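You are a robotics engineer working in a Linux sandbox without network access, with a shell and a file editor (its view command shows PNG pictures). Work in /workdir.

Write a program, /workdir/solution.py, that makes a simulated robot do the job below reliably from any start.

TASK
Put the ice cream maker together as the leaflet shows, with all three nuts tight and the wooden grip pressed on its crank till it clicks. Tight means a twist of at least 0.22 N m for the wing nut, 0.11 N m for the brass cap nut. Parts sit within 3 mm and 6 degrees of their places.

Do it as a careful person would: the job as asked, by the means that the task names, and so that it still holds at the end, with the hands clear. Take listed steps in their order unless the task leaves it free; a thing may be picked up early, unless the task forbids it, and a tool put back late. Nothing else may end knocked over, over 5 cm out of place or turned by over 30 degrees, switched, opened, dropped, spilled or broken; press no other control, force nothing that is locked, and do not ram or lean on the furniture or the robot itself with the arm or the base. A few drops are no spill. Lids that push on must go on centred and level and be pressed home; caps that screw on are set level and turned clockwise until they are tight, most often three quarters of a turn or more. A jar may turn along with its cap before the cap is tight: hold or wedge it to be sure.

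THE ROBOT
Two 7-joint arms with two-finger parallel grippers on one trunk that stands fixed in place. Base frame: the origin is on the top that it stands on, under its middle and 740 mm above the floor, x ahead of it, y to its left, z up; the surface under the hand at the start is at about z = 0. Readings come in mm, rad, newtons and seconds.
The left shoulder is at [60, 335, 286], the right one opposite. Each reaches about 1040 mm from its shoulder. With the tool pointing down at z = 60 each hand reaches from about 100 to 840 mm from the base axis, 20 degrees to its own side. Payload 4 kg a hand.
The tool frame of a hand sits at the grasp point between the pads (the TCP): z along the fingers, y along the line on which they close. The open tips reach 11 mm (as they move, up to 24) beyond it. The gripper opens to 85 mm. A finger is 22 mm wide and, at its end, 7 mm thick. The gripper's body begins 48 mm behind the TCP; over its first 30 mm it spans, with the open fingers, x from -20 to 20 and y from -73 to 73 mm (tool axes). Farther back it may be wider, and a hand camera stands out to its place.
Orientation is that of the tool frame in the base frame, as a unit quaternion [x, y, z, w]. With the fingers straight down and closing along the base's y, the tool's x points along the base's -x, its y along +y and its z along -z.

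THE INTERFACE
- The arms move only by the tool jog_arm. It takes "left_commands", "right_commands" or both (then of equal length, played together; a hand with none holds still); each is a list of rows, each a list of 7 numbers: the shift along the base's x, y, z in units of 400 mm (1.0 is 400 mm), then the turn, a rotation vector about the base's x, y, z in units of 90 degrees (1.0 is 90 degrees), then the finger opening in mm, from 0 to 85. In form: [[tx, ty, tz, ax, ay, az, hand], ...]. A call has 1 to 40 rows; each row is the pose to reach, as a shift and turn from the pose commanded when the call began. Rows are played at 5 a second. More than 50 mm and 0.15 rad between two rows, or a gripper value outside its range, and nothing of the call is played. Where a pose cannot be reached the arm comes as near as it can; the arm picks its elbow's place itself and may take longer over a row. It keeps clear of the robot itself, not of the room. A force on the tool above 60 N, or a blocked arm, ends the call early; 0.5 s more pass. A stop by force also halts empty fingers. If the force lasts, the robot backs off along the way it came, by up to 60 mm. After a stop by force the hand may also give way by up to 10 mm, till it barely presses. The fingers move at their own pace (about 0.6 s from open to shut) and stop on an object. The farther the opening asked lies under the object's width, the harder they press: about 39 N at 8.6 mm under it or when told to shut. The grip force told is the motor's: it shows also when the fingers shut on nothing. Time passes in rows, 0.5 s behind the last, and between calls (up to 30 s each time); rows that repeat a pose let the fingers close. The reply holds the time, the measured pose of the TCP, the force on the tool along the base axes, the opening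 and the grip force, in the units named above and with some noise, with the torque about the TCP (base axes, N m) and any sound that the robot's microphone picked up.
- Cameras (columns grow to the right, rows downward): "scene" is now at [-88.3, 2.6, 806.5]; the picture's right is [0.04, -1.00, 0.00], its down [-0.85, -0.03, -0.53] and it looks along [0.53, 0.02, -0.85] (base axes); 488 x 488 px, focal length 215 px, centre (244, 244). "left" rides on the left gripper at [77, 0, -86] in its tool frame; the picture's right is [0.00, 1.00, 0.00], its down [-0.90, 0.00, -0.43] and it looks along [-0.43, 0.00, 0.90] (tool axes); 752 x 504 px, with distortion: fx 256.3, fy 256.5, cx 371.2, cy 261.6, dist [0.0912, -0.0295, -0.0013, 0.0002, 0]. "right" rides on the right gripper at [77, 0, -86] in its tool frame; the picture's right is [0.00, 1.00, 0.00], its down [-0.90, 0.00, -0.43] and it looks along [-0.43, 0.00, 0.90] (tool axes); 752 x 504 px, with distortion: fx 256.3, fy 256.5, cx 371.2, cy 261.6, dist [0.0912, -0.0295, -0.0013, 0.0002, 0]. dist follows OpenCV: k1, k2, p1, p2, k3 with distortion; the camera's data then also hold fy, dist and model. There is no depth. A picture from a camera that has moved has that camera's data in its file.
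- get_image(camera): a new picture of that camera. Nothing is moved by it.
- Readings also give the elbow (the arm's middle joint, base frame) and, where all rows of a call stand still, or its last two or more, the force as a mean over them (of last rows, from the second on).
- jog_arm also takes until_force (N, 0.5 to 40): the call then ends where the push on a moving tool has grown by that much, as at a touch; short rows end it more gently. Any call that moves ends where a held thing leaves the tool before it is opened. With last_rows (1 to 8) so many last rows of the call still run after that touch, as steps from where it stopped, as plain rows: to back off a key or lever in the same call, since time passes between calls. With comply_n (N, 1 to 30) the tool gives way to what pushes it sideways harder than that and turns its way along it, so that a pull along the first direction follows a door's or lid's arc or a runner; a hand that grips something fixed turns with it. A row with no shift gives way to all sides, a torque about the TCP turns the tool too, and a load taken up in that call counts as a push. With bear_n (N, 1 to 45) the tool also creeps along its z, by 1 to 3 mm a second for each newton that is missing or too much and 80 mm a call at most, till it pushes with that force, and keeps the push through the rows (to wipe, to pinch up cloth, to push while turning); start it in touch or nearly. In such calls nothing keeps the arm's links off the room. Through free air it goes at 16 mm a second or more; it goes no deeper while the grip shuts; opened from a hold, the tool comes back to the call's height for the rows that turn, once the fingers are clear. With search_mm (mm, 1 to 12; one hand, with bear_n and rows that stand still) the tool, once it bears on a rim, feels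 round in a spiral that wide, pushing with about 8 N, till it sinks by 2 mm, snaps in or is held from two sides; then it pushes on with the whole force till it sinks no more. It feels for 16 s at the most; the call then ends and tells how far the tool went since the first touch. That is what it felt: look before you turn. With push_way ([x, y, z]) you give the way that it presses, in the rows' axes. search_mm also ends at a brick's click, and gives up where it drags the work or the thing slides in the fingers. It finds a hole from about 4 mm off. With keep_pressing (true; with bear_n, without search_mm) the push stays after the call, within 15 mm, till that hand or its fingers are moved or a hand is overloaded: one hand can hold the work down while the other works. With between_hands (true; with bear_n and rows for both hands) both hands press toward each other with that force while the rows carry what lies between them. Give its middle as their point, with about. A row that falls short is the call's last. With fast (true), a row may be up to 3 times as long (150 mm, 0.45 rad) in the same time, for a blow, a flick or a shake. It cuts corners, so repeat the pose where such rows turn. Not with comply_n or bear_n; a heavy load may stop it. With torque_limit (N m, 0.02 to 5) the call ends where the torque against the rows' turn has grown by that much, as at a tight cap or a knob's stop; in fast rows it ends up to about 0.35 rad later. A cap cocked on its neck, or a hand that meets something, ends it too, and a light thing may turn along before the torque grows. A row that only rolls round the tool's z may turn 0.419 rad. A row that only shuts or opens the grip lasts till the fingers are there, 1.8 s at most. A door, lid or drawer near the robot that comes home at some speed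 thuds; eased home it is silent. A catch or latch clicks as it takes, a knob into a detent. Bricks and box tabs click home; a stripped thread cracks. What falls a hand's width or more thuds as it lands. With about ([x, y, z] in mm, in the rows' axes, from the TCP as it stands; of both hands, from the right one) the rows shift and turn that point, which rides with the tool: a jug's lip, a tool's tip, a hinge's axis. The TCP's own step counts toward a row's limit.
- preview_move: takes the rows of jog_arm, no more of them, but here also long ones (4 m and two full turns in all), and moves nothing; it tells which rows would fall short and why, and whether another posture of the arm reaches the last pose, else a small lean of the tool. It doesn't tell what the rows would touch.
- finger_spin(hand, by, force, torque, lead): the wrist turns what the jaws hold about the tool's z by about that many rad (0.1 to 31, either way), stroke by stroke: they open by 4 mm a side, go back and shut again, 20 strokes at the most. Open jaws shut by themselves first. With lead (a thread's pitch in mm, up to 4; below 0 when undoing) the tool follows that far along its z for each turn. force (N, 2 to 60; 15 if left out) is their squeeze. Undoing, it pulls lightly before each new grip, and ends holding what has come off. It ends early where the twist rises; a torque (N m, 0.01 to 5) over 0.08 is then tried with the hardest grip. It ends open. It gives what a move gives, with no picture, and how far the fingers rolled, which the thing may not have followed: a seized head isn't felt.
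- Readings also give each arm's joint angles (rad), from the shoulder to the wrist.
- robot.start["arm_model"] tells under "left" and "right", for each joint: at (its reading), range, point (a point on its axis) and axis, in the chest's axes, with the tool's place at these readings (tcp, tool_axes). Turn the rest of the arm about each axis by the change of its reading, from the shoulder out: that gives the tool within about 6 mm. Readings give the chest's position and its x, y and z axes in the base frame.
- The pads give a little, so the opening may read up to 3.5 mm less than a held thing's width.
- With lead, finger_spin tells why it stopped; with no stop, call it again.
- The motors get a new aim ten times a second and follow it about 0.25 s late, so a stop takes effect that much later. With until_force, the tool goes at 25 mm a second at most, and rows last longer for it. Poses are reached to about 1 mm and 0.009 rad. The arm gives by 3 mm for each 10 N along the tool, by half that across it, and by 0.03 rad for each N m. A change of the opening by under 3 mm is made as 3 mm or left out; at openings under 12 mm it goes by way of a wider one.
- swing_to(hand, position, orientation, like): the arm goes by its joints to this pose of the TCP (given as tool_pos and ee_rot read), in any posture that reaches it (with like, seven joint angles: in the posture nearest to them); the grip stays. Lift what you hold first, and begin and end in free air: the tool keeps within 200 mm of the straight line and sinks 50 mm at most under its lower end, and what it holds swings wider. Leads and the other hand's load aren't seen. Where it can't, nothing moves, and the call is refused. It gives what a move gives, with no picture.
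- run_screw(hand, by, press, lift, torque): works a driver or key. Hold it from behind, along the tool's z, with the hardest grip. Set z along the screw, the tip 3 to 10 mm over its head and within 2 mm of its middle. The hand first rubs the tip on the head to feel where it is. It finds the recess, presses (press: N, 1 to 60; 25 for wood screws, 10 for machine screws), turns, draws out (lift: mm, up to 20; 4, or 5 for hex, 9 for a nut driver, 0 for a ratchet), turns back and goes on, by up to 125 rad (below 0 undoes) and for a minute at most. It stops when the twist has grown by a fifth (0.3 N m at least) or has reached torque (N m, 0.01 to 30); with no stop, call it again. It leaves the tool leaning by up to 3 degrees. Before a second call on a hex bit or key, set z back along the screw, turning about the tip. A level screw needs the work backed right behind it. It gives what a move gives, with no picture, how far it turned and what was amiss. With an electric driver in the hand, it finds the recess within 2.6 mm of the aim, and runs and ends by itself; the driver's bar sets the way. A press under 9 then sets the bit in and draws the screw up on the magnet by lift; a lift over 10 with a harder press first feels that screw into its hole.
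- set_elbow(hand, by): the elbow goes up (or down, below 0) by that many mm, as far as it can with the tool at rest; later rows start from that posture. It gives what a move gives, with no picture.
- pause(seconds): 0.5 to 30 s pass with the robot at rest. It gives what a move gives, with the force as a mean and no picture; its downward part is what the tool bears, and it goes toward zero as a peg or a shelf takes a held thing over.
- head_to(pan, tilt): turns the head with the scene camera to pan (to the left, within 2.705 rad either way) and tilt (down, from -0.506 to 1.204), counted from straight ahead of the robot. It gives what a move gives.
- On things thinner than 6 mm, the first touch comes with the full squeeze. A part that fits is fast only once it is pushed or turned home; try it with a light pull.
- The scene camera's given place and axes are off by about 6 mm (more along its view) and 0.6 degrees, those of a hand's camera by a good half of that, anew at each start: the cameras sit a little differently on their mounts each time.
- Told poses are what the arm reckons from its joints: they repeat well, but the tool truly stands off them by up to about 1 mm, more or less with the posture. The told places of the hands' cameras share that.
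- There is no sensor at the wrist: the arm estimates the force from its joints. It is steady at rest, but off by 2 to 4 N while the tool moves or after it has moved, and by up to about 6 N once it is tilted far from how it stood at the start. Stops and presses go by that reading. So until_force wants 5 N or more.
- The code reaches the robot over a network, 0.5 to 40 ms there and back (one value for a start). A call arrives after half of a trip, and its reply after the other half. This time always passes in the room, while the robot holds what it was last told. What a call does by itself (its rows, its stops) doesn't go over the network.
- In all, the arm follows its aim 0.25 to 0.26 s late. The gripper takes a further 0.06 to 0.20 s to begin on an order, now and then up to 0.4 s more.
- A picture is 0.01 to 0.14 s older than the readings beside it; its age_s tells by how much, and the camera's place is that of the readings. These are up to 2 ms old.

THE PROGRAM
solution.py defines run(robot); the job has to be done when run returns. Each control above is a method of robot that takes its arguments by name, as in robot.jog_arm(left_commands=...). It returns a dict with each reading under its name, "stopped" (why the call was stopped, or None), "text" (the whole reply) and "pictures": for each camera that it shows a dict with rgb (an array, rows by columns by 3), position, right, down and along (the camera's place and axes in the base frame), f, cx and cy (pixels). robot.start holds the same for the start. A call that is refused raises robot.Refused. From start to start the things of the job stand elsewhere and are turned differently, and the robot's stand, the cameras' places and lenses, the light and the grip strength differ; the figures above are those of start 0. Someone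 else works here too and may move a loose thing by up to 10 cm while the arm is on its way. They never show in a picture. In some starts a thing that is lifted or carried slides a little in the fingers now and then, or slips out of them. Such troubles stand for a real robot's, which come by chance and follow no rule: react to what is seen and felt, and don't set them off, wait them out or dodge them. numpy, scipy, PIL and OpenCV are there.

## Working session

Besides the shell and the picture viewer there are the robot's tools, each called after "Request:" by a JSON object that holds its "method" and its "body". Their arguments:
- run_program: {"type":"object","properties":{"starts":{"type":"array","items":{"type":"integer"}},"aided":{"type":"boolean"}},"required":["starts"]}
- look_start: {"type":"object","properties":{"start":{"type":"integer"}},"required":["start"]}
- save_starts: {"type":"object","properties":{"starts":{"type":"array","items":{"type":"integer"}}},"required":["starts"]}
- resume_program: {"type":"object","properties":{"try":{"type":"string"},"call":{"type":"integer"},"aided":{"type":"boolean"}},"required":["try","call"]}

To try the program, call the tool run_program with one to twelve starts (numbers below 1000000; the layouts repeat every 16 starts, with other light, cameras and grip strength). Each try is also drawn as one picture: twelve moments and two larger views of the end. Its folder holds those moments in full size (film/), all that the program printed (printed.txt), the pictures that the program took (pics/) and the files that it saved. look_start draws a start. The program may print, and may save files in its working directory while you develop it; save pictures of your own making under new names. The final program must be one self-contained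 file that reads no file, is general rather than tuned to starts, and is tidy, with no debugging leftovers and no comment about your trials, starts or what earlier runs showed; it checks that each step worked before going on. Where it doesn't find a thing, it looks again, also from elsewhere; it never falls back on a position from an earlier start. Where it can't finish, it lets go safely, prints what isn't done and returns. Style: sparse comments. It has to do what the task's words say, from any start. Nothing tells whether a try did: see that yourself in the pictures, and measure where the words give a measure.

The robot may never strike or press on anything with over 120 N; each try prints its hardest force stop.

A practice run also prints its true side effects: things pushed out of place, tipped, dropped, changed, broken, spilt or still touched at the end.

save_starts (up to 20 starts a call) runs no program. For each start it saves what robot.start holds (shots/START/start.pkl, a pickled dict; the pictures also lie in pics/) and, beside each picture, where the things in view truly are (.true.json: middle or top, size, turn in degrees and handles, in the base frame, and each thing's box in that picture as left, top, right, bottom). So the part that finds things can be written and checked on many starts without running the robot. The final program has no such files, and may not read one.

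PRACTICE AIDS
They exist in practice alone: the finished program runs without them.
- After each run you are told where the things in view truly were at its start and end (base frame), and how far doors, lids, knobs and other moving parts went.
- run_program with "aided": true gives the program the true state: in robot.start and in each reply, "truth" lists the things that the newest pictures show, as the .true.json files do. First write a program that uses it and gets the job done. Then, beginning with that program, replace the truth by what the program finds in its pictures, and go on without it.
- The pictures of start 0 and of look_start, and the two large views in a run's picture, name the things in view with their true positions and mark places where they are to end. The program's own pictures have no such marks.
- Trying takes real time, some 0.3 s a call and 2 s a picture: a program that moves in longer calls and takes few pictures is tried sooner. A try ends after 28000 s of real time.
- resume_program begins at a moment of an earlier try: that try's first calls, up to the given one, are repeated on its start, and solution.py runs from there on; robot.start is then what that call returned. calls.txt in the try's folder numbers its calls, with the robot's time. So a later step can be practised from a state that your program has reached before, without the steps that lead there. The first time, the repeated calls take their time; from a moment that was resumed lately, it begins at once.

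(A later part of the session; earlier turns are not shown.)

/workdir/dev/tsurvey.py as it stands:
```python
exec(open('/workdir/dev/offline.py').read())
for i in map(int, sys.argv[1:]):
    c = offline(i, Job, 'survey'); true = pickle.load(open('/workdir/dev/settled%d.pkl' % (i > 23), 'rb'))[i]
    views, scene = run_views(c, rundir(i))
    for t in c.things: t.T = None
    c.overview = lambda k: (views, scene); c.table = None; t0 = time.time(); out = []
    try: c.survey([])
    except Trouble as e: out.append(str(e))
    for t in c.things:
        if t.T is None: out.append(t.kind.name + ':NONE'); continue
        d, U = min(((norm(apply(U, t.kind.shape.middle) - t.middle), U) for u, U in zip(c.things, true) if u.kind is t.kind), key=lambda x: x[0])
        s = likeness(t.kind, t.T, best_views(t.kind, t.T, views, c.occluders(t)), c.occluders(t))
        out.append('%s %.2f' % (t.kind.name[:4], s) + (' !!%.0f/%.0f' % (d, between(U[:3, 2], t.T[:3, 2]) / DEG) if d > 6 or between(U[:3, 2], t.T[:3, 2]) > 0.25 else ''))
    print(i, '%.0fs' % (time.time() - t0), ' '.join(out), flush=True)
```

Request:
{"method": "run_program", "body": {"starts": [21,22,23,24,25,27,28,29,30,31,18,20], "aided": true}}

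```text
start 21: the program did not end by itself; ended at 77 s after 28 calls; force stops 0; side effects: none; picture: runs/044_start21/film.png
truly, at the start (base frame, mm): ice cream pail middle [393.0, -19.0, 104.0], turned 132.0 degrees; cream can middle [266.0, 172.0, 81.0], turned -97.0 degrees; dasher middle [129.0, 398.0, 32.0], turned -127.0 degrees; can lid middle [569.0, -152.0, 21.0], turned 135.0 degrees; cross frame middle [775.0, -180.0, 27.0], turned -116.0 degrees; crank arm middle [640.0, -93.0, 26.0], turned 135.0 degrees; wing nut middle [480.0, 208.0, 8.0], turned -100.0 degrees; wing nut middle [606.0, 109.0, 8.0], turned 94.0 degrees; brass cap nut middle [504.0, 163.0, 10.0], turned 131.0 degrees; crank grip middle [796.0, -16.0, 12.0], turned -65.0 degrees; ice cream parts board middle [291.0, 259.0, 9.0], turned 136.0 degrees; ice cream maker leaflet middle [437.0, -397.0, 133.0], turned 129.0 degrees
truly, at the end (base frame, mm): ice cream pail middle [393.0, -19.0, 104.0], turned 132.0 degrees; cream can middle [266.0, 172.0, 81.0], turned -97.0 degrees; dasher middle [129.0, 398.0, 32.0], turned -127.0 degrees; can lid middle [569.0, -152.0, 21.0], turned 135.0 degrees; cross frame middle [775.0, -180.0, 27.0], turned -116.0 degrees; crank arm middle [640.0, -93.0, 26.0], turned 135.0 degrees; wing nut middle [480.0, 208.0, 8.0], turned -100.0 degrees; wing nut middle [606.0, 109.0, 8.0], turned 94.0 degrees; brass cap nut middle [504.0, 163.0, 10.0], turned 131.0 degrees; crank grip middle [796.0, -16.0, 12.0], turned -65.0 degrees; ice cream maker leaflet middle [437.0, -397.0, 133.0], turned 129.0 degrees

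start 22: the simulator could not run this start; take another

start 23: the simulator could not run this start; take another

start 24: the program did not end by itself; ended at 78 s after 28 calls; force stops 0; side effects: none; picture: runs/044_start24/film.png
truly, at the start (base frame, mm): ice cream pail middle [382.0, -28.0, 104.0], turned 135.0 degrees; cream can middle [187.0, 102.0, 79.0], turned 83.0 degrees; dasher middle [481.0, 123.0, 31.0], turned 82.0 degrees; can lid middle [540.0, -182.0, 21.0], turned -113.0 degrees; cross frame middle [761.0, -163.0, 29.0], turned -120.0 degrees; crank arm middle [640.0, -93.0, 26.0], turned 135.0 degrees; wing nut middle [425.0, 129.0, 8.0], turned 155.0 degrees; wing nut middle [636.0, 117.0, 8.0], turned -45.0 degrees; brass cap nut middle [531.0, 149.0, 10.0], turned 3.0 degrees; crank grip middle [568.0, -16.0, 12.0], turned 151.0 degrees; ice cream parts board middle [661.0, -131.0, 9.0], turned 135.0 degrees; ice cream parts board middle [275.0, 245.0, 9.0], turned 134.0 degrees; ice cream maker leaflet middle [438.0, -416.0, 133.0], turned 144.0 degrees
truly, at the end (base frame, mm): ice cream pail middle [382.0, -28.0, 104.0], turned 135.0 degrees; cream can middle [187.0, 102.0, 79.0], turned 83.0 degrees; dasher middle [481.0, 123.0, 31.0], turned 82.0 degrees; can lid middle [540.0, -182.0, 21.0], turned -113.0 degrees; cross frame middle [761.0, -163.0, 29.0], turned -120.0 degrees; crank arm middle [640.0, -93.0, 26.0], turned 135.0 degrees; wing nut middle [425.0, 129.0, 8.0], turned 155.0 degrees; wing nut middle [636.0, 117.0, 8.0], turned -45.0 degrees; brass cap nut middle [531.0, 149.0, 10.0], turned 3.0 degrees; crank grip middle [568.0, -16.0, 12.0], turned 151.0 degrees; ice cream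 maker leaflet middle [438.0, -416.0, 133.0], turned 144.0 degrees

start 25: the program ran to its end; ended at 2036 s after 725 calls; force stops 0; side effects: none; picture: runs/044_start25/film.png
truly, at the start (base frame, mm): ice cream pail middle [382.0, -28.0, 104.0], turned 135.0 degrees; cream can middle [187.0, 113.0, 79.0], turned 126.0 degrees; dasher middle [158.0, 283.0, 36.0], turned 122.0 degrees; can lid middle [536.0, -192.0, 21.0], turned -132.0 degrees; cross frame middle [722.0, -192.0, 29.0], turned -135.0 degrees; crank arm middle [655.0, -82.0, 26.0], turned -159.0 degrees; wing nut middle [577.0, 111.0, 8.0], turned 28.0 degrees; wing nut middle [794.0, -211.0, 8.0], turned -102.0 degrees; brass cap nut middle [559.0, 56.0, 10.0], turned -126.0 degrees; crank grip middle [798.0, -49.0, 17.0], turned 30.0 degrees; ice cream maker leaflet middle [437.0, -412.0, 133.0], turned 140.0 degrees; ice cream parts board middle [279.0, 251.0, 9.0], turned 135.0 degrees; ice cream parts board middle [661.0, -131.0, 9.0], turned 135.0 degrees
truly, at the end (base frame, mm): ice cream pail middle [385.0, -23.0, 104.0], turned 129.0 degrees; cream can middle [385.0, -23.0, 89.0], turned -1.0 degrees; can lid middle [384.0, -22.0, 166.0], turned 68.0 degrees; cross frame middle [385.0, -22.0, 192.0], turned -52.0 degrees; crank arm middle [410.0, -1.0, 221.0], turned 40.0 degrees; wing nut middle [453.0, -109.0, 205.0], turned 58.0 degrees; brass cap nut middle [386.0, -22.0, 226.0], turned 178.0 degrees; crank grip middle [437.0, 21.0, 237.0], turned 37.0 degrees; ice cream maker leaflet middle [437.0, -412.0, 133.0], turned 140.0 degrees
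truly, parts that move: toaster browning dial turns from 0 (shut) to 250 (open) degrees: 100 at the start, 100 to 100 on the way, 100 at the end; toaster cancel button slides from 0 (shut) to 2 (open) mm: -0 at the start, -0 to -0 on the way, -0 at the end
The ice cream maker is put together.

start 27: the simulator could not run this start; take another

start 28: the simulator could not run this start; take another

start 29: the simulator could not run this start; take another

start 30: the simulator could not run this start; take another

start 31: the program ran to its end; ended at 2149 s after 793 calls; force stops 0; side effects: none; picture: runs/044_start31/film.png
truly, at the start (base frame, mm): ice cream pail middle [382.0, -99.0, 104.0], turned 135.0 degrees; cream can middle [157.0, 2.0, 77.0], turned 65.0 degrees; dasher middle [435.0, 27.0, 32.0], turned 36.0 degrees; can lid middle [585.0, -245.0, 21.0], turned 137.0 degrees; cross frame middle [787.0, -259.0, 29.0], turned 34.0 degrees; crank arm middle [695.0, -158.0, 26.0], turned -154.0 degrees; wing nut middle [551.0, 67.0, 8.0], turned 145.0 degrees; wing nut middle [637.0, -314.0, 16.0], turned -141.0 degrees; brass cap nut middle [472.0, 67.0, 10.0], turned -126.0 degrees; crank grip middle [558.0, -17.0, 12.0], turned 142.0 degrees; ice cream maker leaflet middle [432.0, -479.0, 133.0], turned 140.0 degrees; ice cream parts board middle [676.0, -220.0, 9.0], turned 137.0 degrees; ice cream parts board middle [259.0, 158.0, 9.0], turned 137.0 degrees
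truly, at the end (base frame, mm): ice cream pail middle [381.0, -98.0, 104.0], turned 134.0 degrees; cream can middle [380.0, -97.0, 89.0], turned -117.0 degrees; can lid middle [381.0, -98.0, 166.0], turned 15.0 degrees; cross frame middle [381.0, -98.0, 192.0], turned 134.0 degrees; crank arm middle [405.0, -75.0, 221.0], turned 45.0 degrees; wing nut middle [457.0, -177.0, 205.0], turned 94.0 degrees; brass cap nut middle [382.0, -98.0, 226.0], turned 140.0 degrees; crank grip middle [429.0, -51.0, 237.0], turned -168.0 degrees; ice cream maker leaflet middle [432.0, -479.0, 133.0], turned 140.0 degrees
truly, parts that move: toaster cancel button slides from 0 (shut) to 2 (open) mm: -0 at the start, -0 to -0 on the way, -0 at the end; toaster browning dial turns from 0 (shut) to 250 (open) degrees: 100 at the start, 100 to 100 on the way, 100 at the end; toaster lever slides from 0 (shut) to 76 (open) mm: -0 at the start, -0 to -0 on the way, -0 at the end
Trouble in tightening wing nut 1: no free way for the right arm
The ice cream maker is put together.

start 18: the simulator could not run this start; take another

start 20: the program ran to its end; ended at 2260 s after 946 calls; force stops 0; side effects: none; picture: runs/044_start20/film.png
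truly, at the start (base frame, mm): ice cream pail middle [265.0, -101.0, 104.0], turned -135.0 degrees; cream can middle [104.0, 156.0, 81.0], turned 143.0 degrees; dasher middle [74.0, 75.0, 36.0], turned -109.0 degrees; can lid middle [482.0, -261.0, 21.0], turned 93.0 degrees; cross frame middle [676.0, -249.0, 29.0], turned -134.0 degrees; crank arm middle [574.0, -166.0, 26.0], turned 131.0 degrees; wing nut middle [495.0, 147.0, 8.0], turned -106.0 degrees; wing nut middle [539.0, 37.0, 8.0], turned 132.0 degrees; brass cap nut middle [562.0, -73.0, 18.0], turned 166.0 degrees; crank grip middle [488.0, -43.0, 12.0], turned -89.0 degrees; ice cream parts board middle [209.0, 180.0, 9.0], turned 135.0 degrees; ice cream maker leaflet middle [376.0, -483.0, 133.0], turned 135.0 degrees
truly, at the end (base frame, mm): ice cream pail middle [266.0, -101.0, 104.0], turned -135.0 degrees; cream can middle [267.0, -102.0, 89.0], turned 173.0 degrees; can lid middle [267.0, -101.0, 166.0], turned 73.0 degrees; cross frame middle [267.0, -100.0, 192.0], turned -135.0 degrees; crank arm middle [239.0, -79.0, 219.0], turned 145.0 degrees; wing nut middle [344.0, -23.0, 205.0], turned -23.0 degrees; wing nut middle [189.0, -179.0, 205.0], turned 36.0 degrees; brass cap nut middle [249.0, -57.0, 174.0], turned -35.0 degrees; crank grip middle [488.0, -43.0, 12.0], turned -89.0 degrees; ice cream maker leaflet middle [376.0, -483.0, 133.0], turned 135.0 degrees
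truly, parts that move: toaster browning dial turns from 0 (shut) to 250 (open) degrees: 100 at the start, 100 to 100 on the way, 100 at the end; toaster cancel button slides from 0 (shut) to 2 (open) mm: -0 at the start, -0 to -0 on the way, -0 at the end; toaster lever slides from 0 (shut) to 76 (open) mm: -0 at the start, -0 to -0 on the way, -0 at the end
Trouble in putting the dasher in: no free way for the right arm
Trouble in putting the dasher in: no free way for the right arm
Trouble in putting the dasher in: no free way for the right arm
Trouble in pressing the lid on: the right hand did not get there (stopped in row 4 (right hand): the held thing left the tool; the commanded pose is now the measured one)
Trouble in putting the frame on: the frame does not go in
Trouble in tightening the cap nut: the cap nut slipped out of the fingers
Trouble in tightening the cap nut: no way to bring the cap nut there
Trouble in tightening the cap nut: the right hand still holds the cap nut
Trouble in tightening the cap nut: the right hand still holds the cap nut
Trouble in tightening the cap nut: the right hand still holds the cap nut
Trouble in tightening the cap nut: the right hand still holds the cap nut
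Not done: tightening the cap nut, pressing the grip on
```

```bash
cd /workdir; free -m; cat /sys/fs/cgroup/memory.max /sys/fs/cgroup/memory.events /sys/fs/cgroup/memory.peak 2>/dev/null; nproc; df -h /workdir /tmp | cat; du -sh runs; ls runs/044_*; tail -3 runs/044_start21/log.txt runs/044_start21/printed.txt; /usr/bin/time -v python3 dev/tsurvey.py 16 2>&1 | grep -E 'Maximum res|pail'
```

```text
               total        used        free      shared  buff/cache   available
Mem:            3987         421        3198          13         630        3566
Swap:              0           0           0
2
Filesystem      Size  Used Avail Use% Mounted on
/dev/vda        252G  5.4G   76G   7% /
/dev/vda        252G  5.4G   76G   7% /
3.6G	runs
runs/044_start18:
log.txt
pics
printed.txt
solution.py

runs/044_start20:
calls.txt
film
film.png
log.txt
pics
printed.txt
solution.py
state_s0.pkl
state_s1.pkl
state_s2.pkl
state_s3.pkl
state_s4.pkl
state_s5.pkl
state_s6.pkl
state_s7.pkl
state_s8.pkl
v033_pail.jpg
v033_pail.pkl
v036_pail.jpg
v036_pail.pkl
v040_can.jpg
v040_can.pkl
v043_can.jpg
v043_can.pkl
v057_hold_can.jpg
v057_hold_can.pkl
v063_hold_can.jpg
v063_hold_can.pkl
v063_pail.jpg
v063_pail.pkl
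v073_loc_can.jpg
v073_loc_can.pkl
v080_dasher.jpg
v080_dasher.pkl
v084_dasher.jpg
v084_dasher.pkl
v089_pail.jpg
v089_pail.pkl
v092_pail.jpg
v092_pail.pkl
v096_dasher.jpg
v096_dasher.pkl
v100_dasher.jpg
v100_dasher.pkl
v105_pail.jpg
v105_pail.pkl
v108_pail.jpg
v108_pail.pkl
v112_dasher.jpg
v112_dasher.pkl
v116_dasher.jpg
v116_dasher.pkl
v121_pail.jpg
v121_pail.pkl
v124_pail.jpg
v124_pail.pkl
v128_dasher.jpg
v128_dasher.pkl
v132_dasher.jpg
v132_dasher.pkl
v153_hold_dasher.jpg
v153_hold_dasher.pkl
v163_hold_dasher.jpg
v163_hold_dasher.pkl
v163_loc_can.jpg
v163_loc_can.pkl
v163_pail.jpg
v163_pail.pkl
v183_loc_dasher.jpg
v183_loc_dasher.pkl
v190_lid.jpg
v190_lid.pkl
v195_lid.jpg
v195_lid.pkl
v207_hold_lid.jpg
v207_hold_lid.pkl
v215_pail.jpg
v215_pail.pkl
v218_pail.jpg
v218_pail.pkl
v244_lid.jpg
v244_lid.pkl
v247_lid.jpg
v247_lid.pkl
v257_hold_lid.jpg
v257_hold_lid.pkl
v263_hold_lid.jpg
v263_hold_lid.pkl
v263_loc_can.jpg
v263_loc_can.pkl
v263_loc_dasher.jpg
v263_loc_dasher.pkl
v263_pail.jpg
v263_pail.pkl
v278_loc_lid.jpg
v278_loc_lid.pkl
v285_frame.jpg
v285_frame.pkl
v288_frame.jpg
v288_frame.pkl
v298_hold_frame.jpg
v298_hold_frame.pkl
v304_hold_frame.jpg
v304_hold_frame.pkl
v304_loc_lid.jpg
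v304_loc_lid.pkl
v304_pail.jpg
v304_pail.pkl
v318_hold_frame.jpg
v318_hold_frame.pkl
v334_hold_frame.jpg
v334_hold_frame.pkl
v354_hold_frame.jpg
v354_hold_frame.pkl
v371_hold_frame.jpg
v371_hold_frame.pkl
v387_hold_frame.jpg
v387_hold_frame.pkl
v403_hold_frame.jpg
v403_hold_frame.pkl
v410_hold_frame.jpg
v410_hold_frame.pkl
v416_hold_frame.jpg
v416_hold_frame.pkl
v425_pail.jpg
v425_pail.pkl
v428_pail.jpg
v428_pail.pkl
v431_frame.jpg
v431_frame.pkl
v434_frame.jpg
v434_frame.pkl
v444_hold_frame.jpg
v444_hold_frame.pkl
v450_hold_frame.jpg
v450_hold_frame.pkl
v450_loc_lid.jpg
v450_loc_lid.pkl
v450_pail.jpg
v450_pail.pkl
v463_loc_frame.jpg
v463_loc_frame.pkl
v470_wingnut.jpg
v470_wingnut.pkl
v475_wingnut.jpg
v475_wingnut.pkl
v488_hold_wingnut.jpg
v488_hold_wingnut.pkl
v494_hold_wingnut.jpg
v494_hold_wingnut.pkl
v505_wingnut.jpg
v505_wingnut.pkl
v510_wingnut.jpg
v510_wingnut.pkl
v522_hold_wingnut.jpg
v522_hold_wingnut.pkl
v528_hold_wingnut.jpg
v528_hold_wingnut.pkl
v528_loc_frame.jpg
v528_loc_frame.pkl
v528_pail.jpg
v528_pail.pkl
v528_pin.jpg
v528_pin.pkl
v536_loc_wingnut.jpg
v536_loc_wingnut.pkl
v540_loc_wingnut.jpg
v540_loc_wingnut.pkl
v600_loc_wingnut.jpg
v600_loc_wingnut.pkl
v607_wingnut.jpg
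v607_wingnut.pkl
v612_wingnut.jpg
v612_wingnut.pkl
v625_hold_wingnut.jpg
v625_hold_wingnut.pkl
v631_hold_wingnut.jpg
v631_hold_wingnut.pkl
v642_wingnut.jpg
v642_wingnut.pkl
v645_wingnut.jpg
v645_wingnut.pkl
v657_hold_wingnut.jpg
v657_hold_wingnut.pkl
v663_hold_wingnut.jpg
v663_hold_wingnut.pkl
v663_loc_frame.jpg
v663_loc_frame.pkl
v663_pail.jpg
v663_pail.pkl
v663_pin.jpg
v663_pin.pkl
v671_loc_wingnut.jpg
v671_loc_wingnut.pkl
v675_loc_wingnut.jpg
v675_loc_wingnut.pkl
v740_loc_wingnut.jpg
v740_loc_wingnut.pkl
v748_crank.jpg
v748_crank.pkl
v751_crank.jpg
v751_crank.pkl
v761_hold_crank.jpg
v761_hold_crank.pkl
v767_hold_crank.jpg
v767_hold_crank.pkl
v767_loc_frame.jpg
v767_loc_frame.pkl
v767_pail.jpg
v767_pail.pkl
v767_pin.jpg
v767_pin.pkl
v782_loc_crank.jpg
v782_loc_crank.pkl
v789_capnut.jpg
v789_capnut.pkl
v794_capnut.jpg
v794_capnut.pkl
v812_pail.jpg
v812_pail.pkl
v815_loc_frame.jpg
v815_loc_frame.pkl
v815_pail.jpg
v815_pail.pkl
v842_capnut.jpg
v842_capnut.pkl
v846_capnut.jpg
v846_capnut.pkl
v854_capnut.jpg
v854_capnut.pkl
v859_capnut.jpg
v859_capnut.pkl
v869_hold_capnut.jpg
v869_hold_capnut.pkl
v872_hold_capnut.jpg
v872_hold_capnut.pkl
v875_hold_capnut.jpg
v875_hold_capnut.pkl
v878_hold_capnut.jpg
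v878_hold_capnut.pkl
v884_hold_capnut.jpg
v884_hold_capnut.pkl
v888_hold_capnut.jpg
v888_hold_capnut.pkl
v892_hold_capnut.jpg
v892_hold_capnut.pkl
v897_hold_capnut.jpg
v897_hold_capnut.pkl
v901_hold_capnut.jpg
v901_hold_capnut.pkl
v905_hold_capnut.jpg
v905_hold_capnut.pkl
v910_hold_capnut.jpg
v910_hold_capnut.pkl
v914_hold_capnut.jpg
v914_hold_capnut.pkl
v918_hold_capnut.jpg
v918_hold_capnut.pkl
v923_hold_capnut.jpg
v923_hold_capnut.pkl
v927_hold_capnut.jpg
v927_hold_capnut.pkl
v931_hold_capnut.jpg
v931_hold_capnut.pkl
v939_hold_capnut.jpg
v939_hold_capnut.pkl

runs/044_start21:
calls.txt
film
film.png
log.txt
pics
printed.txt
solution.py

runs/044_start22:
log.txt
pics
printed.txt
solution.py

runs/044_start23:
log.txt
pics
printed.txt
solution.py

runs/044_start24:
calls.txt
film
film.png
log.txt
pics
printed.txt
solution.py

runs/044_start25:
calls.txt
film
film.png
log.txt
pics
printed.txt
solution.py
state_s0.pkl
state_s1.pkl
state_s2.pkl
state_s3.pkl
state_s4.pkl
state_s5.pkl
state_s6.pkl
state_s7.pkl
state_s8.pkl
state_s9.pkl
v031_pail.jpg
v031_pail.pkl
v034_pail.jpg
v034_pail.pkl
v039_can.jpg
v039_can.pkl
v044_can.jpg
v044_can.pkl
v054_hold_can.jpg
v054_hold_can.pkl
v060_hold_can.jpg
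v060_hold_can.pkl
v060_pail.jpg
v060_pail.pkl
v068_loc_can.jpg
v068_loc_can.pkl
v074_dasher.jpg
v074_dasher.pkl
v078_dasher.jpg
v078_dasher.pkl
v094_hold_dasher.jpg
v094_hold_dasher.pkl
v097_hold_dasher.jpg
v097_hold_dasher.pkl
v108_dasher.jpg
v108_dasher.pkl
v111_dasher.jpg
v111_dasher.pkl
v123_hold_dasher.jpg
v123_hold_dasher.pkl
v129_hold_dasher.jpg
v129_hold_dasher.pkl
v129_loc_can.jpg
v129_loc_can.pkl
v129_pail.jpg
v129_pail.pkl
v145_loc_dasher.jpg
v145_loc_dasher.pkl
v152_lid.jpg
v152_lid.pkl
v157_lid.jpg
v157_lid.pkl
v169_hold_lid.jpg
v169_hold_lid.pkl
v175_hold_lid.jpg
v175_hold_lid.pkl
v175_loc_can.jpg
v175_loc_can.pkl
v175_loc_dasher.jpg
v175_loc_dasher.pkl
v175_pail.jpg
v175_pail.pkl
v190_loc_lid.jpg
v190_loc_lid.pkl
v197_frame.jpg
v197_frame.pkl
v200_frame.jpg
v200_frame.pkl
v210_hold_frame.jpg
v210_hold_frame.pkl
v215_hold_frame.jpg
v215_hold_frame.pkl
v215_loc_lid.jpg
v215_loc_lid.pkl
v215_pail.jpg
v215_pail.pkl
v228_loc_frame.jpg
v228_loc_frame.pkl
v235_wingnut.jpg
v235_wingnut.pkl
v240_wingnut.jpg
v240_wingnut.pkl
v252_hold_wingnut.jpg
v252_hold_wingnut.pkl
v258_hold_wingnut.jpg
v258_hold_wingnut.pkl
v269_wingnut.jpg
v269_wingnut.pkl
v273_wingnut.jpg
v273_wingnut.pkl
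v284_hold_wingnut.jpg
v284_hold_wingnut.pkl
v290_hold_wingnut.jpg
v290_hold_wingnut.pkl
v290_loc_frame.jpg
v290_loc_frame.pkl
v290_pail.jpg
v290_pail.pkl
v290_pin.jpg
v290_pin.pkl
v299_loc_wingnut.jpg
v299_loc_wingnut.pkl
v303_loc_wingnut.jpg
v303_loc_wingnut.pkl
v367_loc_wingnut.jpg
v367_loc_wingnut.pkl
v374_wingnut.jpg
v374_wingnut.pkl
v379_wingnut.jpg
v379_wingnut.pkl
v394_hold_wingnut.jpg
v394_hold_wingnut.pkl
v399_hold_wingnut.jpg
v399_hold_wingnut.pkl
v410_wingnut.jpg
v410_wingnut.pkl
v414_wingnut.jpg
v414_wingnut.pkl
v427_hold_wingnut.jpg
v427_hold_wingnut.pkl
v433_hold_wingnut.jpg
v433_hold_wingnut.pkl
v433_loc_frame.jpg
v433_loc_frame.pkl
v433_pail.jpg
v433_pail.pkl
v439_hold_wingnut.jpg
v439_hold_wingnut.pkl
v439_loc_frame.jpg
v439_loc_frame.pkl
v439_pail.jpg
v439_pail.pkl
v439_pin.jpg
v439_pin.pkl
v448_loc_wingnut.jpg
v448_loc_wingnut.pkl
v452_loc_wingnut.jpg
v452_loc_wingnut.pkl
v514_loc_wingnut.jpg
v514_loc_wingnut.pkl
v521_crank.jpg
v521_crank.pkl
v524_crank.jpg
v524_crank.pkl
v534_hold_crank.jpg
v534_hold_crank.pkl
v540_hold_crank.jpg
v540_hold_crank.pkl
v540_loc_frame.jpg
v540_loc_frame.pkl
v540_pail.jpg
v540_pail.pkl
v540_pin.jpg
v540_pin.pkl
v554_loc_crank.jpg
v554_loc_crank.pkl
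v561_capnut.jpg
v561_capnut.pkl
v566_capnut.jpg
v566_capnut.pkl
v582_hold_capnut.jpg
v582_hold_capnut.pkl
v588_hold_capnut.jpg
v588_hold_capnut.pkl
v588_loc_frame.jpg
v588_loc_frame.pkl
v588_pail.jpg
v588_pail.pkl
v588_pin.jpg
v588_pin.pkl
v597_loc_capnut.jpg
v597_loc_capnut.pkl
v602_loc_capnut.jpg
v602_loc_capnut.pkl
v609_loc_crank.jpg
v609_loc_crank.pkl
v639_loc_capnut.jpg
v639_loc_capnut.pkl
v652_grip.jpg
v652_grip.pkl
v655_grip.jpg
v655_grip.pkl
v667_hold_grip.jpg
v667_hold_grip.pkl
v673_hold_grip.jpg
v673_hold_grip.pkl
v684_grip.jpg
v684_grip.pkl
v687_grip.jpg
v687_grip.pkl
v698_hold_grip.jpg
v698_hold_grip.pkl
v703_hold_grip.jpg
v703_hold_grip.pkl
v703_loc_crank.jpg
v703_loc_crank.pkl
v703_loc_frame.jpg
v703_loc_frame.pkl
v703_pail.jpg
v703_pail.pkl
v703_pin.jpg
v703_pin.pkl
v712_loc_grip.jpg
v712_loc_grip.pkl
v716_loc_grip.jpg
v716_loc_grip.pkl
v723_loc_grip.jpg
v723_loc_grip.pkl

runs/044_start27:
log.txt
pics
printed.txt
solution.py

runs/044_start28:
log.txt
pics
printed.txt
solution.py

runs/044_start29:
log.txt
pics
printed.txt
solution.py

runs/044_start30:
log.txt
pics
printed.txt
solution.py

runs/044_start31:
calls.txt
film
film.png
log.txt
pics
printed.txt
solution.py
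state_s0.pkl
state_s1.pkl
state_s2.pkl
state_s3.pkl
state_s4.pkl
state_s5.pkl
state_s6.pkl
state_s7.pkl
state_s8.pkl
state_s9.pkl
v032_pail.jpg
v032_pail.pkl
v035_pail.jpg
v035_pail.pkl
v040_can.jpg
v040_can.pkl
v045_can.jpg
v045_can.pkl
v060_hold_can.jpg
v060_hold_can.pkl
v066_hold_can.jpg
v066_hold_can.pkl
v066_pail.jpg
v066_pail.pkl
v076_loc_can.jpg
v076_loc_can.pkl
v083_dasher.jpg
v083_dasher.pkl
v088_dasher.jpg
v088_dasher.pkl
v100_hold_dasher.jpg
v100_hold_dasher.pkl
v105_hold_dasher.jpg
v105_hold_dasher.pkl
v116_dasher.jpg
v116_dasher.pkl
v119_dasher.jpg
v119_dasher.pkl
v132_hold_dasher.jpg
v132_hold_dasher.pkl
v138_hold_dasher.jpg
v138_hold_dasher.pkl
v138_loc_can.jpg
v138_loc_can.pkl
v138_pail.jpg
v138_pail.pkl
v147_hold_dasher.jpg
v147_hold_dasher.pkl
v162_loc_dasher.jpg
v162_loc_dasher.pkl
v169_lid.jpg
v169_lid.pkl
v173_lid.jpg
v173_lid.pkl
v183_hold_lid.jpg
v183_hold_lid.pkl
v189_hold_lid.jpg
v189_hold_lid.pkl
v189_loc_can.jpg
v189_loc_can.pkl
v189_loc_dasher.jpg
v189_loc_dasher.pkl
v189_pail.jpg
v189_pail.pkl
v203_loc_lid.jpg
v203_loc_lid.pkl
v210_frame.jpg
v210_frame.pkl
v213_frame.jpg
v213_frame.pkl
v223_hold_frame.jpg
v223_hold_frame.pkl
v228_hold_frame.jpg
v228_hold_frame.pkl
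v228_loc_lid.jpg
v228_loc_lid.pkl
v228_pail.jpg
v228_pail.pkl
v240_loc_frame.jpg
v240_loc_frame.pkl
v247_wingnut.jpg
v247_wingnut.pkl
v250_wingnut.jpg
v250_wingnut.pkl
v260_hold_wingnut.jpg
v260_hold_wingnut.pkl
v265_hold_wingnut.jpg
v265_hold_wingnut.pkl
v276_wingnut.jpg
v276_wingnut.pkl
v281_wingnut.jpg
v281_wingnut.pkl
v292_hold_wingnut.jpg
v292_hold_wingnut.pkl
v295_hold_wingnut.jpg
v295_hold_wingnut.pkl
v298_hold_wingnut.jpg
v298_hold_wingnut.pkl
v309_pail.jpg
v309_pail.pkl
v312_loc_frame.jpg
v312_loc_frame.pkl
v312_pail.jpg
v312_pail.pkl
v317_wingnut.jpg
v317_wingnut.pkl
v322_wingnut.jpg
v322_wingnut.pkl
v332_hold_wingnut.jpg
v332_hold_wingnut.pkl
v338_hold_wingnut.jpg
v338_hold_wingnut.pkl
v349_wingnut.jpg
v349_wingnut.pkl
v354_wingnut.jpg
v354_wingnut.pkl
v365_hold_wingnut.jpg
v365_hold_wingnut.pkl
v371_hold_wingnut.jpg
v371_hold_wingnut.pkl
v371_loc_frame.jpg
v371_loc_frame.pkl
v371_pail.jpg
v371_pail.pkl
v371_pin.jpg
v371_pin.pkl
v381_loc_wingnut.jpg
v381_loc_wingnut.pkl
v385_loc_wingnut.jpg
v385_loc_wingnut.pkl
v448_loc_wingnut.jpg
v448_loc_wingnut.pkl
v455_wingnut.jpg
v455_wingnut.pkl
v460_wingnut.jpg
v460_wingnut.pkl
v473_hold_wingnut.jpg
v473_hold_wingnut.pkl
v478_hold_wingnut.jpg
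v478_hold_wingnut.pkl
v487_wingnut.jpg
v487_wingnut.pkl
v492_wingnut.jpg
v492_wingnut.pkl
v507_hold_wingnut.jpg
v507_hold_wingnut.pkl
v513_hold_wingnut.jpg
v513_hold_wingnut.pkl
v513_loc_frame.jpg
v513_loc_frame.pkl
v513_pail.jpg
v513_pail.pkl
v513_pin.jpg
v513_pin.pkl
v522_loc_wingnut.jpg
v522_loc_wingnut.pkl
v526_loc_wingnut.jpg
v526_loc_wingnut.pkl
v587_loc_wingnut.jpg
v587_loc_wingnut.pkl
v594_crank.jpg
v594_crank.pkl
v597_crank.jpg
v597_crank.pkl
v607_hold_crank.jpg
v607_hold_crank.pkl
v612_hold_crank.jpg
v612_hold_crank.pkl
v612_loc_frame.jpg
v612_loc_frame.pkl
v612_pail.jpg
v612_pail.pkl
v612_pin.jpg
v612_pin.pkl
v627_loc_crank.jpg
v627_loc_crank.pkl
v634_capnut.jpg
v634_capnut.pkl
v639_capnut.jpg
v639_capnut.pkl
v651_hold_capnut.jpg
v651_hold_capnut.pkl
v657_hold_capnut.jpg
v657_hold_capnut.pkl
v657_loc_frame.jpg
v657_loc_frame.pkl
v657_pail.jpg
v657_pail.pkl
v657_pin.jpg
v657_pin.pkl
v667_loc_capnut.jpg
v667_loc_capnut.pkl
v671_loc_capnut.jpg
v671_loc_capnut.pkl
v678_loc_crank.jpg
v678_loc_crank.pkl
v707_loc_capnut.jpg
v707_loc_capnut.pkl
v718_grip.jpg
v718_grip.pkl
v723_grip.jpg
v723_grip.pkl
v737_hold_grip.jpg
v737_hold_grip.pkl
v740_hold_grip.jpg
v740_hold_grip.pkl
v751_grip.jpg
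v751_grip.pkl
v754_grip.jpg
v754_grip.pkl
v765_hold_grip.jpg
v765_hold_grip.pkl
v770_hold_grip.jpg
v770_hold_grip.pkl
v770_loc_crank.jpg
v770_loc_crank.pkl
v770_loc_frame.jpg
v770_loc_frame.pkl
v770_pail.jpg
v770_pail.pkl
v770_pin.jpg
v770_pin.pkl
v780_loc_grip.jpg
v780_loc_grip.pkl
v784_loc_grip.jpg
v784_loc_grip.pkl
v791_loc_grip.jpg
v791_loc_grip.pkltail: option used in invalid context -- 3
```

```bash
cd /workdir && wc -l src/*.py && free -m && nproc
```

```text
   108 src/a_math.py
   138 src/b_shape.py
   308 src/c_view.py
   116 src/d_arm.py
   250 src/e_parts.py
   141 src/f_find.py
   299 src/g_hand.py
   240 src/h_cell.py
   182 src/i_plan.py
   146 src/j_carry.py
   213 src/k_fit.py
   189 src/l_job.py
  2330 total
               total        used        free      shared  buff/cache   available
Mem:            3987         423        3204          13         622        3564
Swap:              0           0           0
2
```

```bash
cd /workdir && cat dev/sum.sh dev/lg.sh dev/job.py dev/mk.py; for s in 25 31 20; do echo == $s; grep YAWS runs/044_start$s/log.txt; done
```

```text
#!/bin/sh
# sum.sh run : one line per start
for r in /workdir/runs/$1_*; do echo "$(basename $r): $(grep -E '=====|END' $r/log.txt | awk '{printf "%s:%s ", ($3=="END"?"END":$4), $1} $3=="END" {print $2, $5}')"; grep -E '!!!!!|Error' $r/log.txt | cut -c1-130; done
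#!/bin/sh
# lg.sh run [from_call to_call] : compact log
R=$(ls -d /workdir/runs/$1* | tail -1)
awk -v a=${2:-0} -v b=${3:-99999} '$1+0>=a && $1+0<=b' $R/log.txt | sed -e "s/(right hand): the force on the tool changed by as much as was asked.*/TOUCH/; s/(left hand): the force on the tool changed by as much as was asked.*/TOUCH/; s/{'until_force': \(.\)}/uf\1/; s/  */ /g; s/ z\[ *-*0\.0* *-*0\.0* *1\.0* *\]//; s/, 'push_way': \[0, 0, -1\]//; s/{'by.*'lead': [0-9.]*}//; s/the twist at the wrist rose to the torque asked for/TWIST/; s/'fingers rolled'/rolled/" | grep -v -E "${X:-^$}" | cut -c1-${W:-170}

def _located(r, c, t, v, *a):
    if t.T is not None: snap(v, [(t.kind.shape, t.T)], 'loc_' + t.kind.name); return fmt(t.T) + ' sup %.2f like %.2f' % (support(t.kind.shape, t.T, [v], c.occluders(t)), likeness(t.kind, t.T, [v], c.occluders(t)))
watch(Fitter, 'locate', _located)
watch(Fitter, 'find_pail', lambda r, c, v: (snap(v, [(PAIL, c.pail.T)], 'pail'), fmt(c.pail.T))[1])
watch(globals(), 'pin_top', lambda r, v, p, radius, w: (snap(v, [(Shape([lathe((radius + 1.5, -0.1), (radius + 1.5, 0))]), pose(r))], 'pin'), '%s from %s eye %s' % (r, r - p, v.eye - r))[1])
watch(Fitter, 'feed', lambda r, c, h, *a: 'held at ' + fmt(h.part))
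watch(Fitter, 'bracing', lambda r, c: '%s %s' % (r[0].side, r[1] / DEG))
def truths(*names):
    if 'truth' in PX.start:
        log('   TRUTH', [(t['name'].split()[-1], *t['centre'], t.get('yaw'), t.get('tilt')) for t in PX.get_image(camera='scene')['truth'] if t['centre'][2] > 60 and 'leaflet' not in t['name'] and 'toaster' not in t['name']])
def yaws(tag):
    if 'truth' in PX.start:
        seen = {t['name'].split()[-2]+t['name'].split()[-1] if ' ' in t['name'] else t['name']: (t['yaw'], t['tilt']) for cam in ('scene', 'left', 'right') for t in PX.get_image(camera=cam)['truth'] if t['name'] in ('dasher', 'crank arm', 'brass cap nut', 'cross frame')}
        log('   YAWS', tag, seen)
watch(Fitter, 'screw', lambda r, c, h, n: yaws('screwed') if n is c.cap else '')
watch(Fitter, 'locate_crank', lambda r, c, v: yaws('before'))
def run(robot):
    c = make(Job, robot); first = 0 if TAG0 is None else 1 + int(TAG0[1:]) if TAG0[0] == 's' and TAG0[1:].isdigit() else 1
    if TAG0 in ('survey', 'examined') and c.pail.T[1, 1] < 0: c.pail.T = c.pail.T @ upright(0, np.pi)
    steps = c.steps(); manage = c.manage
    def managed(name, step):
        k = [s[0] for s in steps].index(name); log('=====', k, name)
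        def logged():
            try: step()
            except Trouble as e: log('!!!!! TROUBLE', e); raise
        r = manage(name, logged); truths(); k == 8 and yaws('after'); save_state(c, 's%d' % k)
        return r
    c.manage = managed; c.steps = lambda: steps[first:globals().get('LAST', 9) + 1]
    try: c.assemble()
    except Exception: log(traceback.format_exc()[-900:]); print(traceback.format_exc()[-300:])
    log('END cpu %.0f' % time.process_time())
"""mk.py [-r run tag] files... : builds a dev solution.py (src + harness + files)"""
import sys, glob, base64, pickle, py_compile
a = sys.argv[1:]; head = 'STATE, CALL0 = None, 0\n'
if a and a[0] == '-r':
    b = open(f'/workdir/runs/{a[1]}/state_{a[2]}.pkl', 'rb').read(); n = pickle.loads(b)['call']
    head = f'STATE, CALL0 = {base64.b64encode(b)!r}, {n}\nTAG0 = {a[2]!r}\n'; print('resume', a[1], 'call', n); a = a[3:]
else: head += 'TAG0 = None\n'
s = ''.join(open(f).read() for f in sorted(glob.glob('/workdir/src/*.py'))) + '\n' + head + ''.join(open(f).read() for f in ['/workdir/dev/harness.py', *a])
open('/workdir/solution.py', 'w').write(s); py_compile.compile('/workdir/solution.py', doraise=True)
== 25
612 1570s    YAWS before {'dasher': (-44.0, 0), 'crossframe': (-52.0, 0), 'crankarm': (47.0, 7), 'capnut': (-74.0, 0)}
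630 1798s    YAWS screwed {'dasher': (-54.0, 0), 'crossframe': (-52.0, 0), 'crankarm': (45.0, 0), 'capnut': (-178.0, 0)}
643 1812s    YAWS after {'dasher': (-60.0, 0), 'crossframe': (-52.0, 0), 'crankarm': (40.0, 0), 'capnut': (178.0, 0)}
== 31
681 1704s    YAWS before {'dasher': (-127.0, 0), 'crossframe': (134.0, 0), 'crankarm': (53.0, 7), 'capnut': (-82.0, 0)}
698 1925s    YAWS screwed {'dasher': (-139.0, 0), 'crossframe': (134.0, 0), 'crankarm': (50.0, 0), 'capnut': (142.0, 0)}
711 1940s    YAWS after {'dasher': (-144.0, 0), 'crossframe': (134.0, 0), 'crankarm': (45.0, 0), 'capnut': (140.0, 0)}
== 20
936 2228s    YAWS after {'dasher': (145.0, 1), 'crossframe': (-135.0, 0), 'crankarm': (145.0, 8), 'capnut': (25.0, 84)}
```

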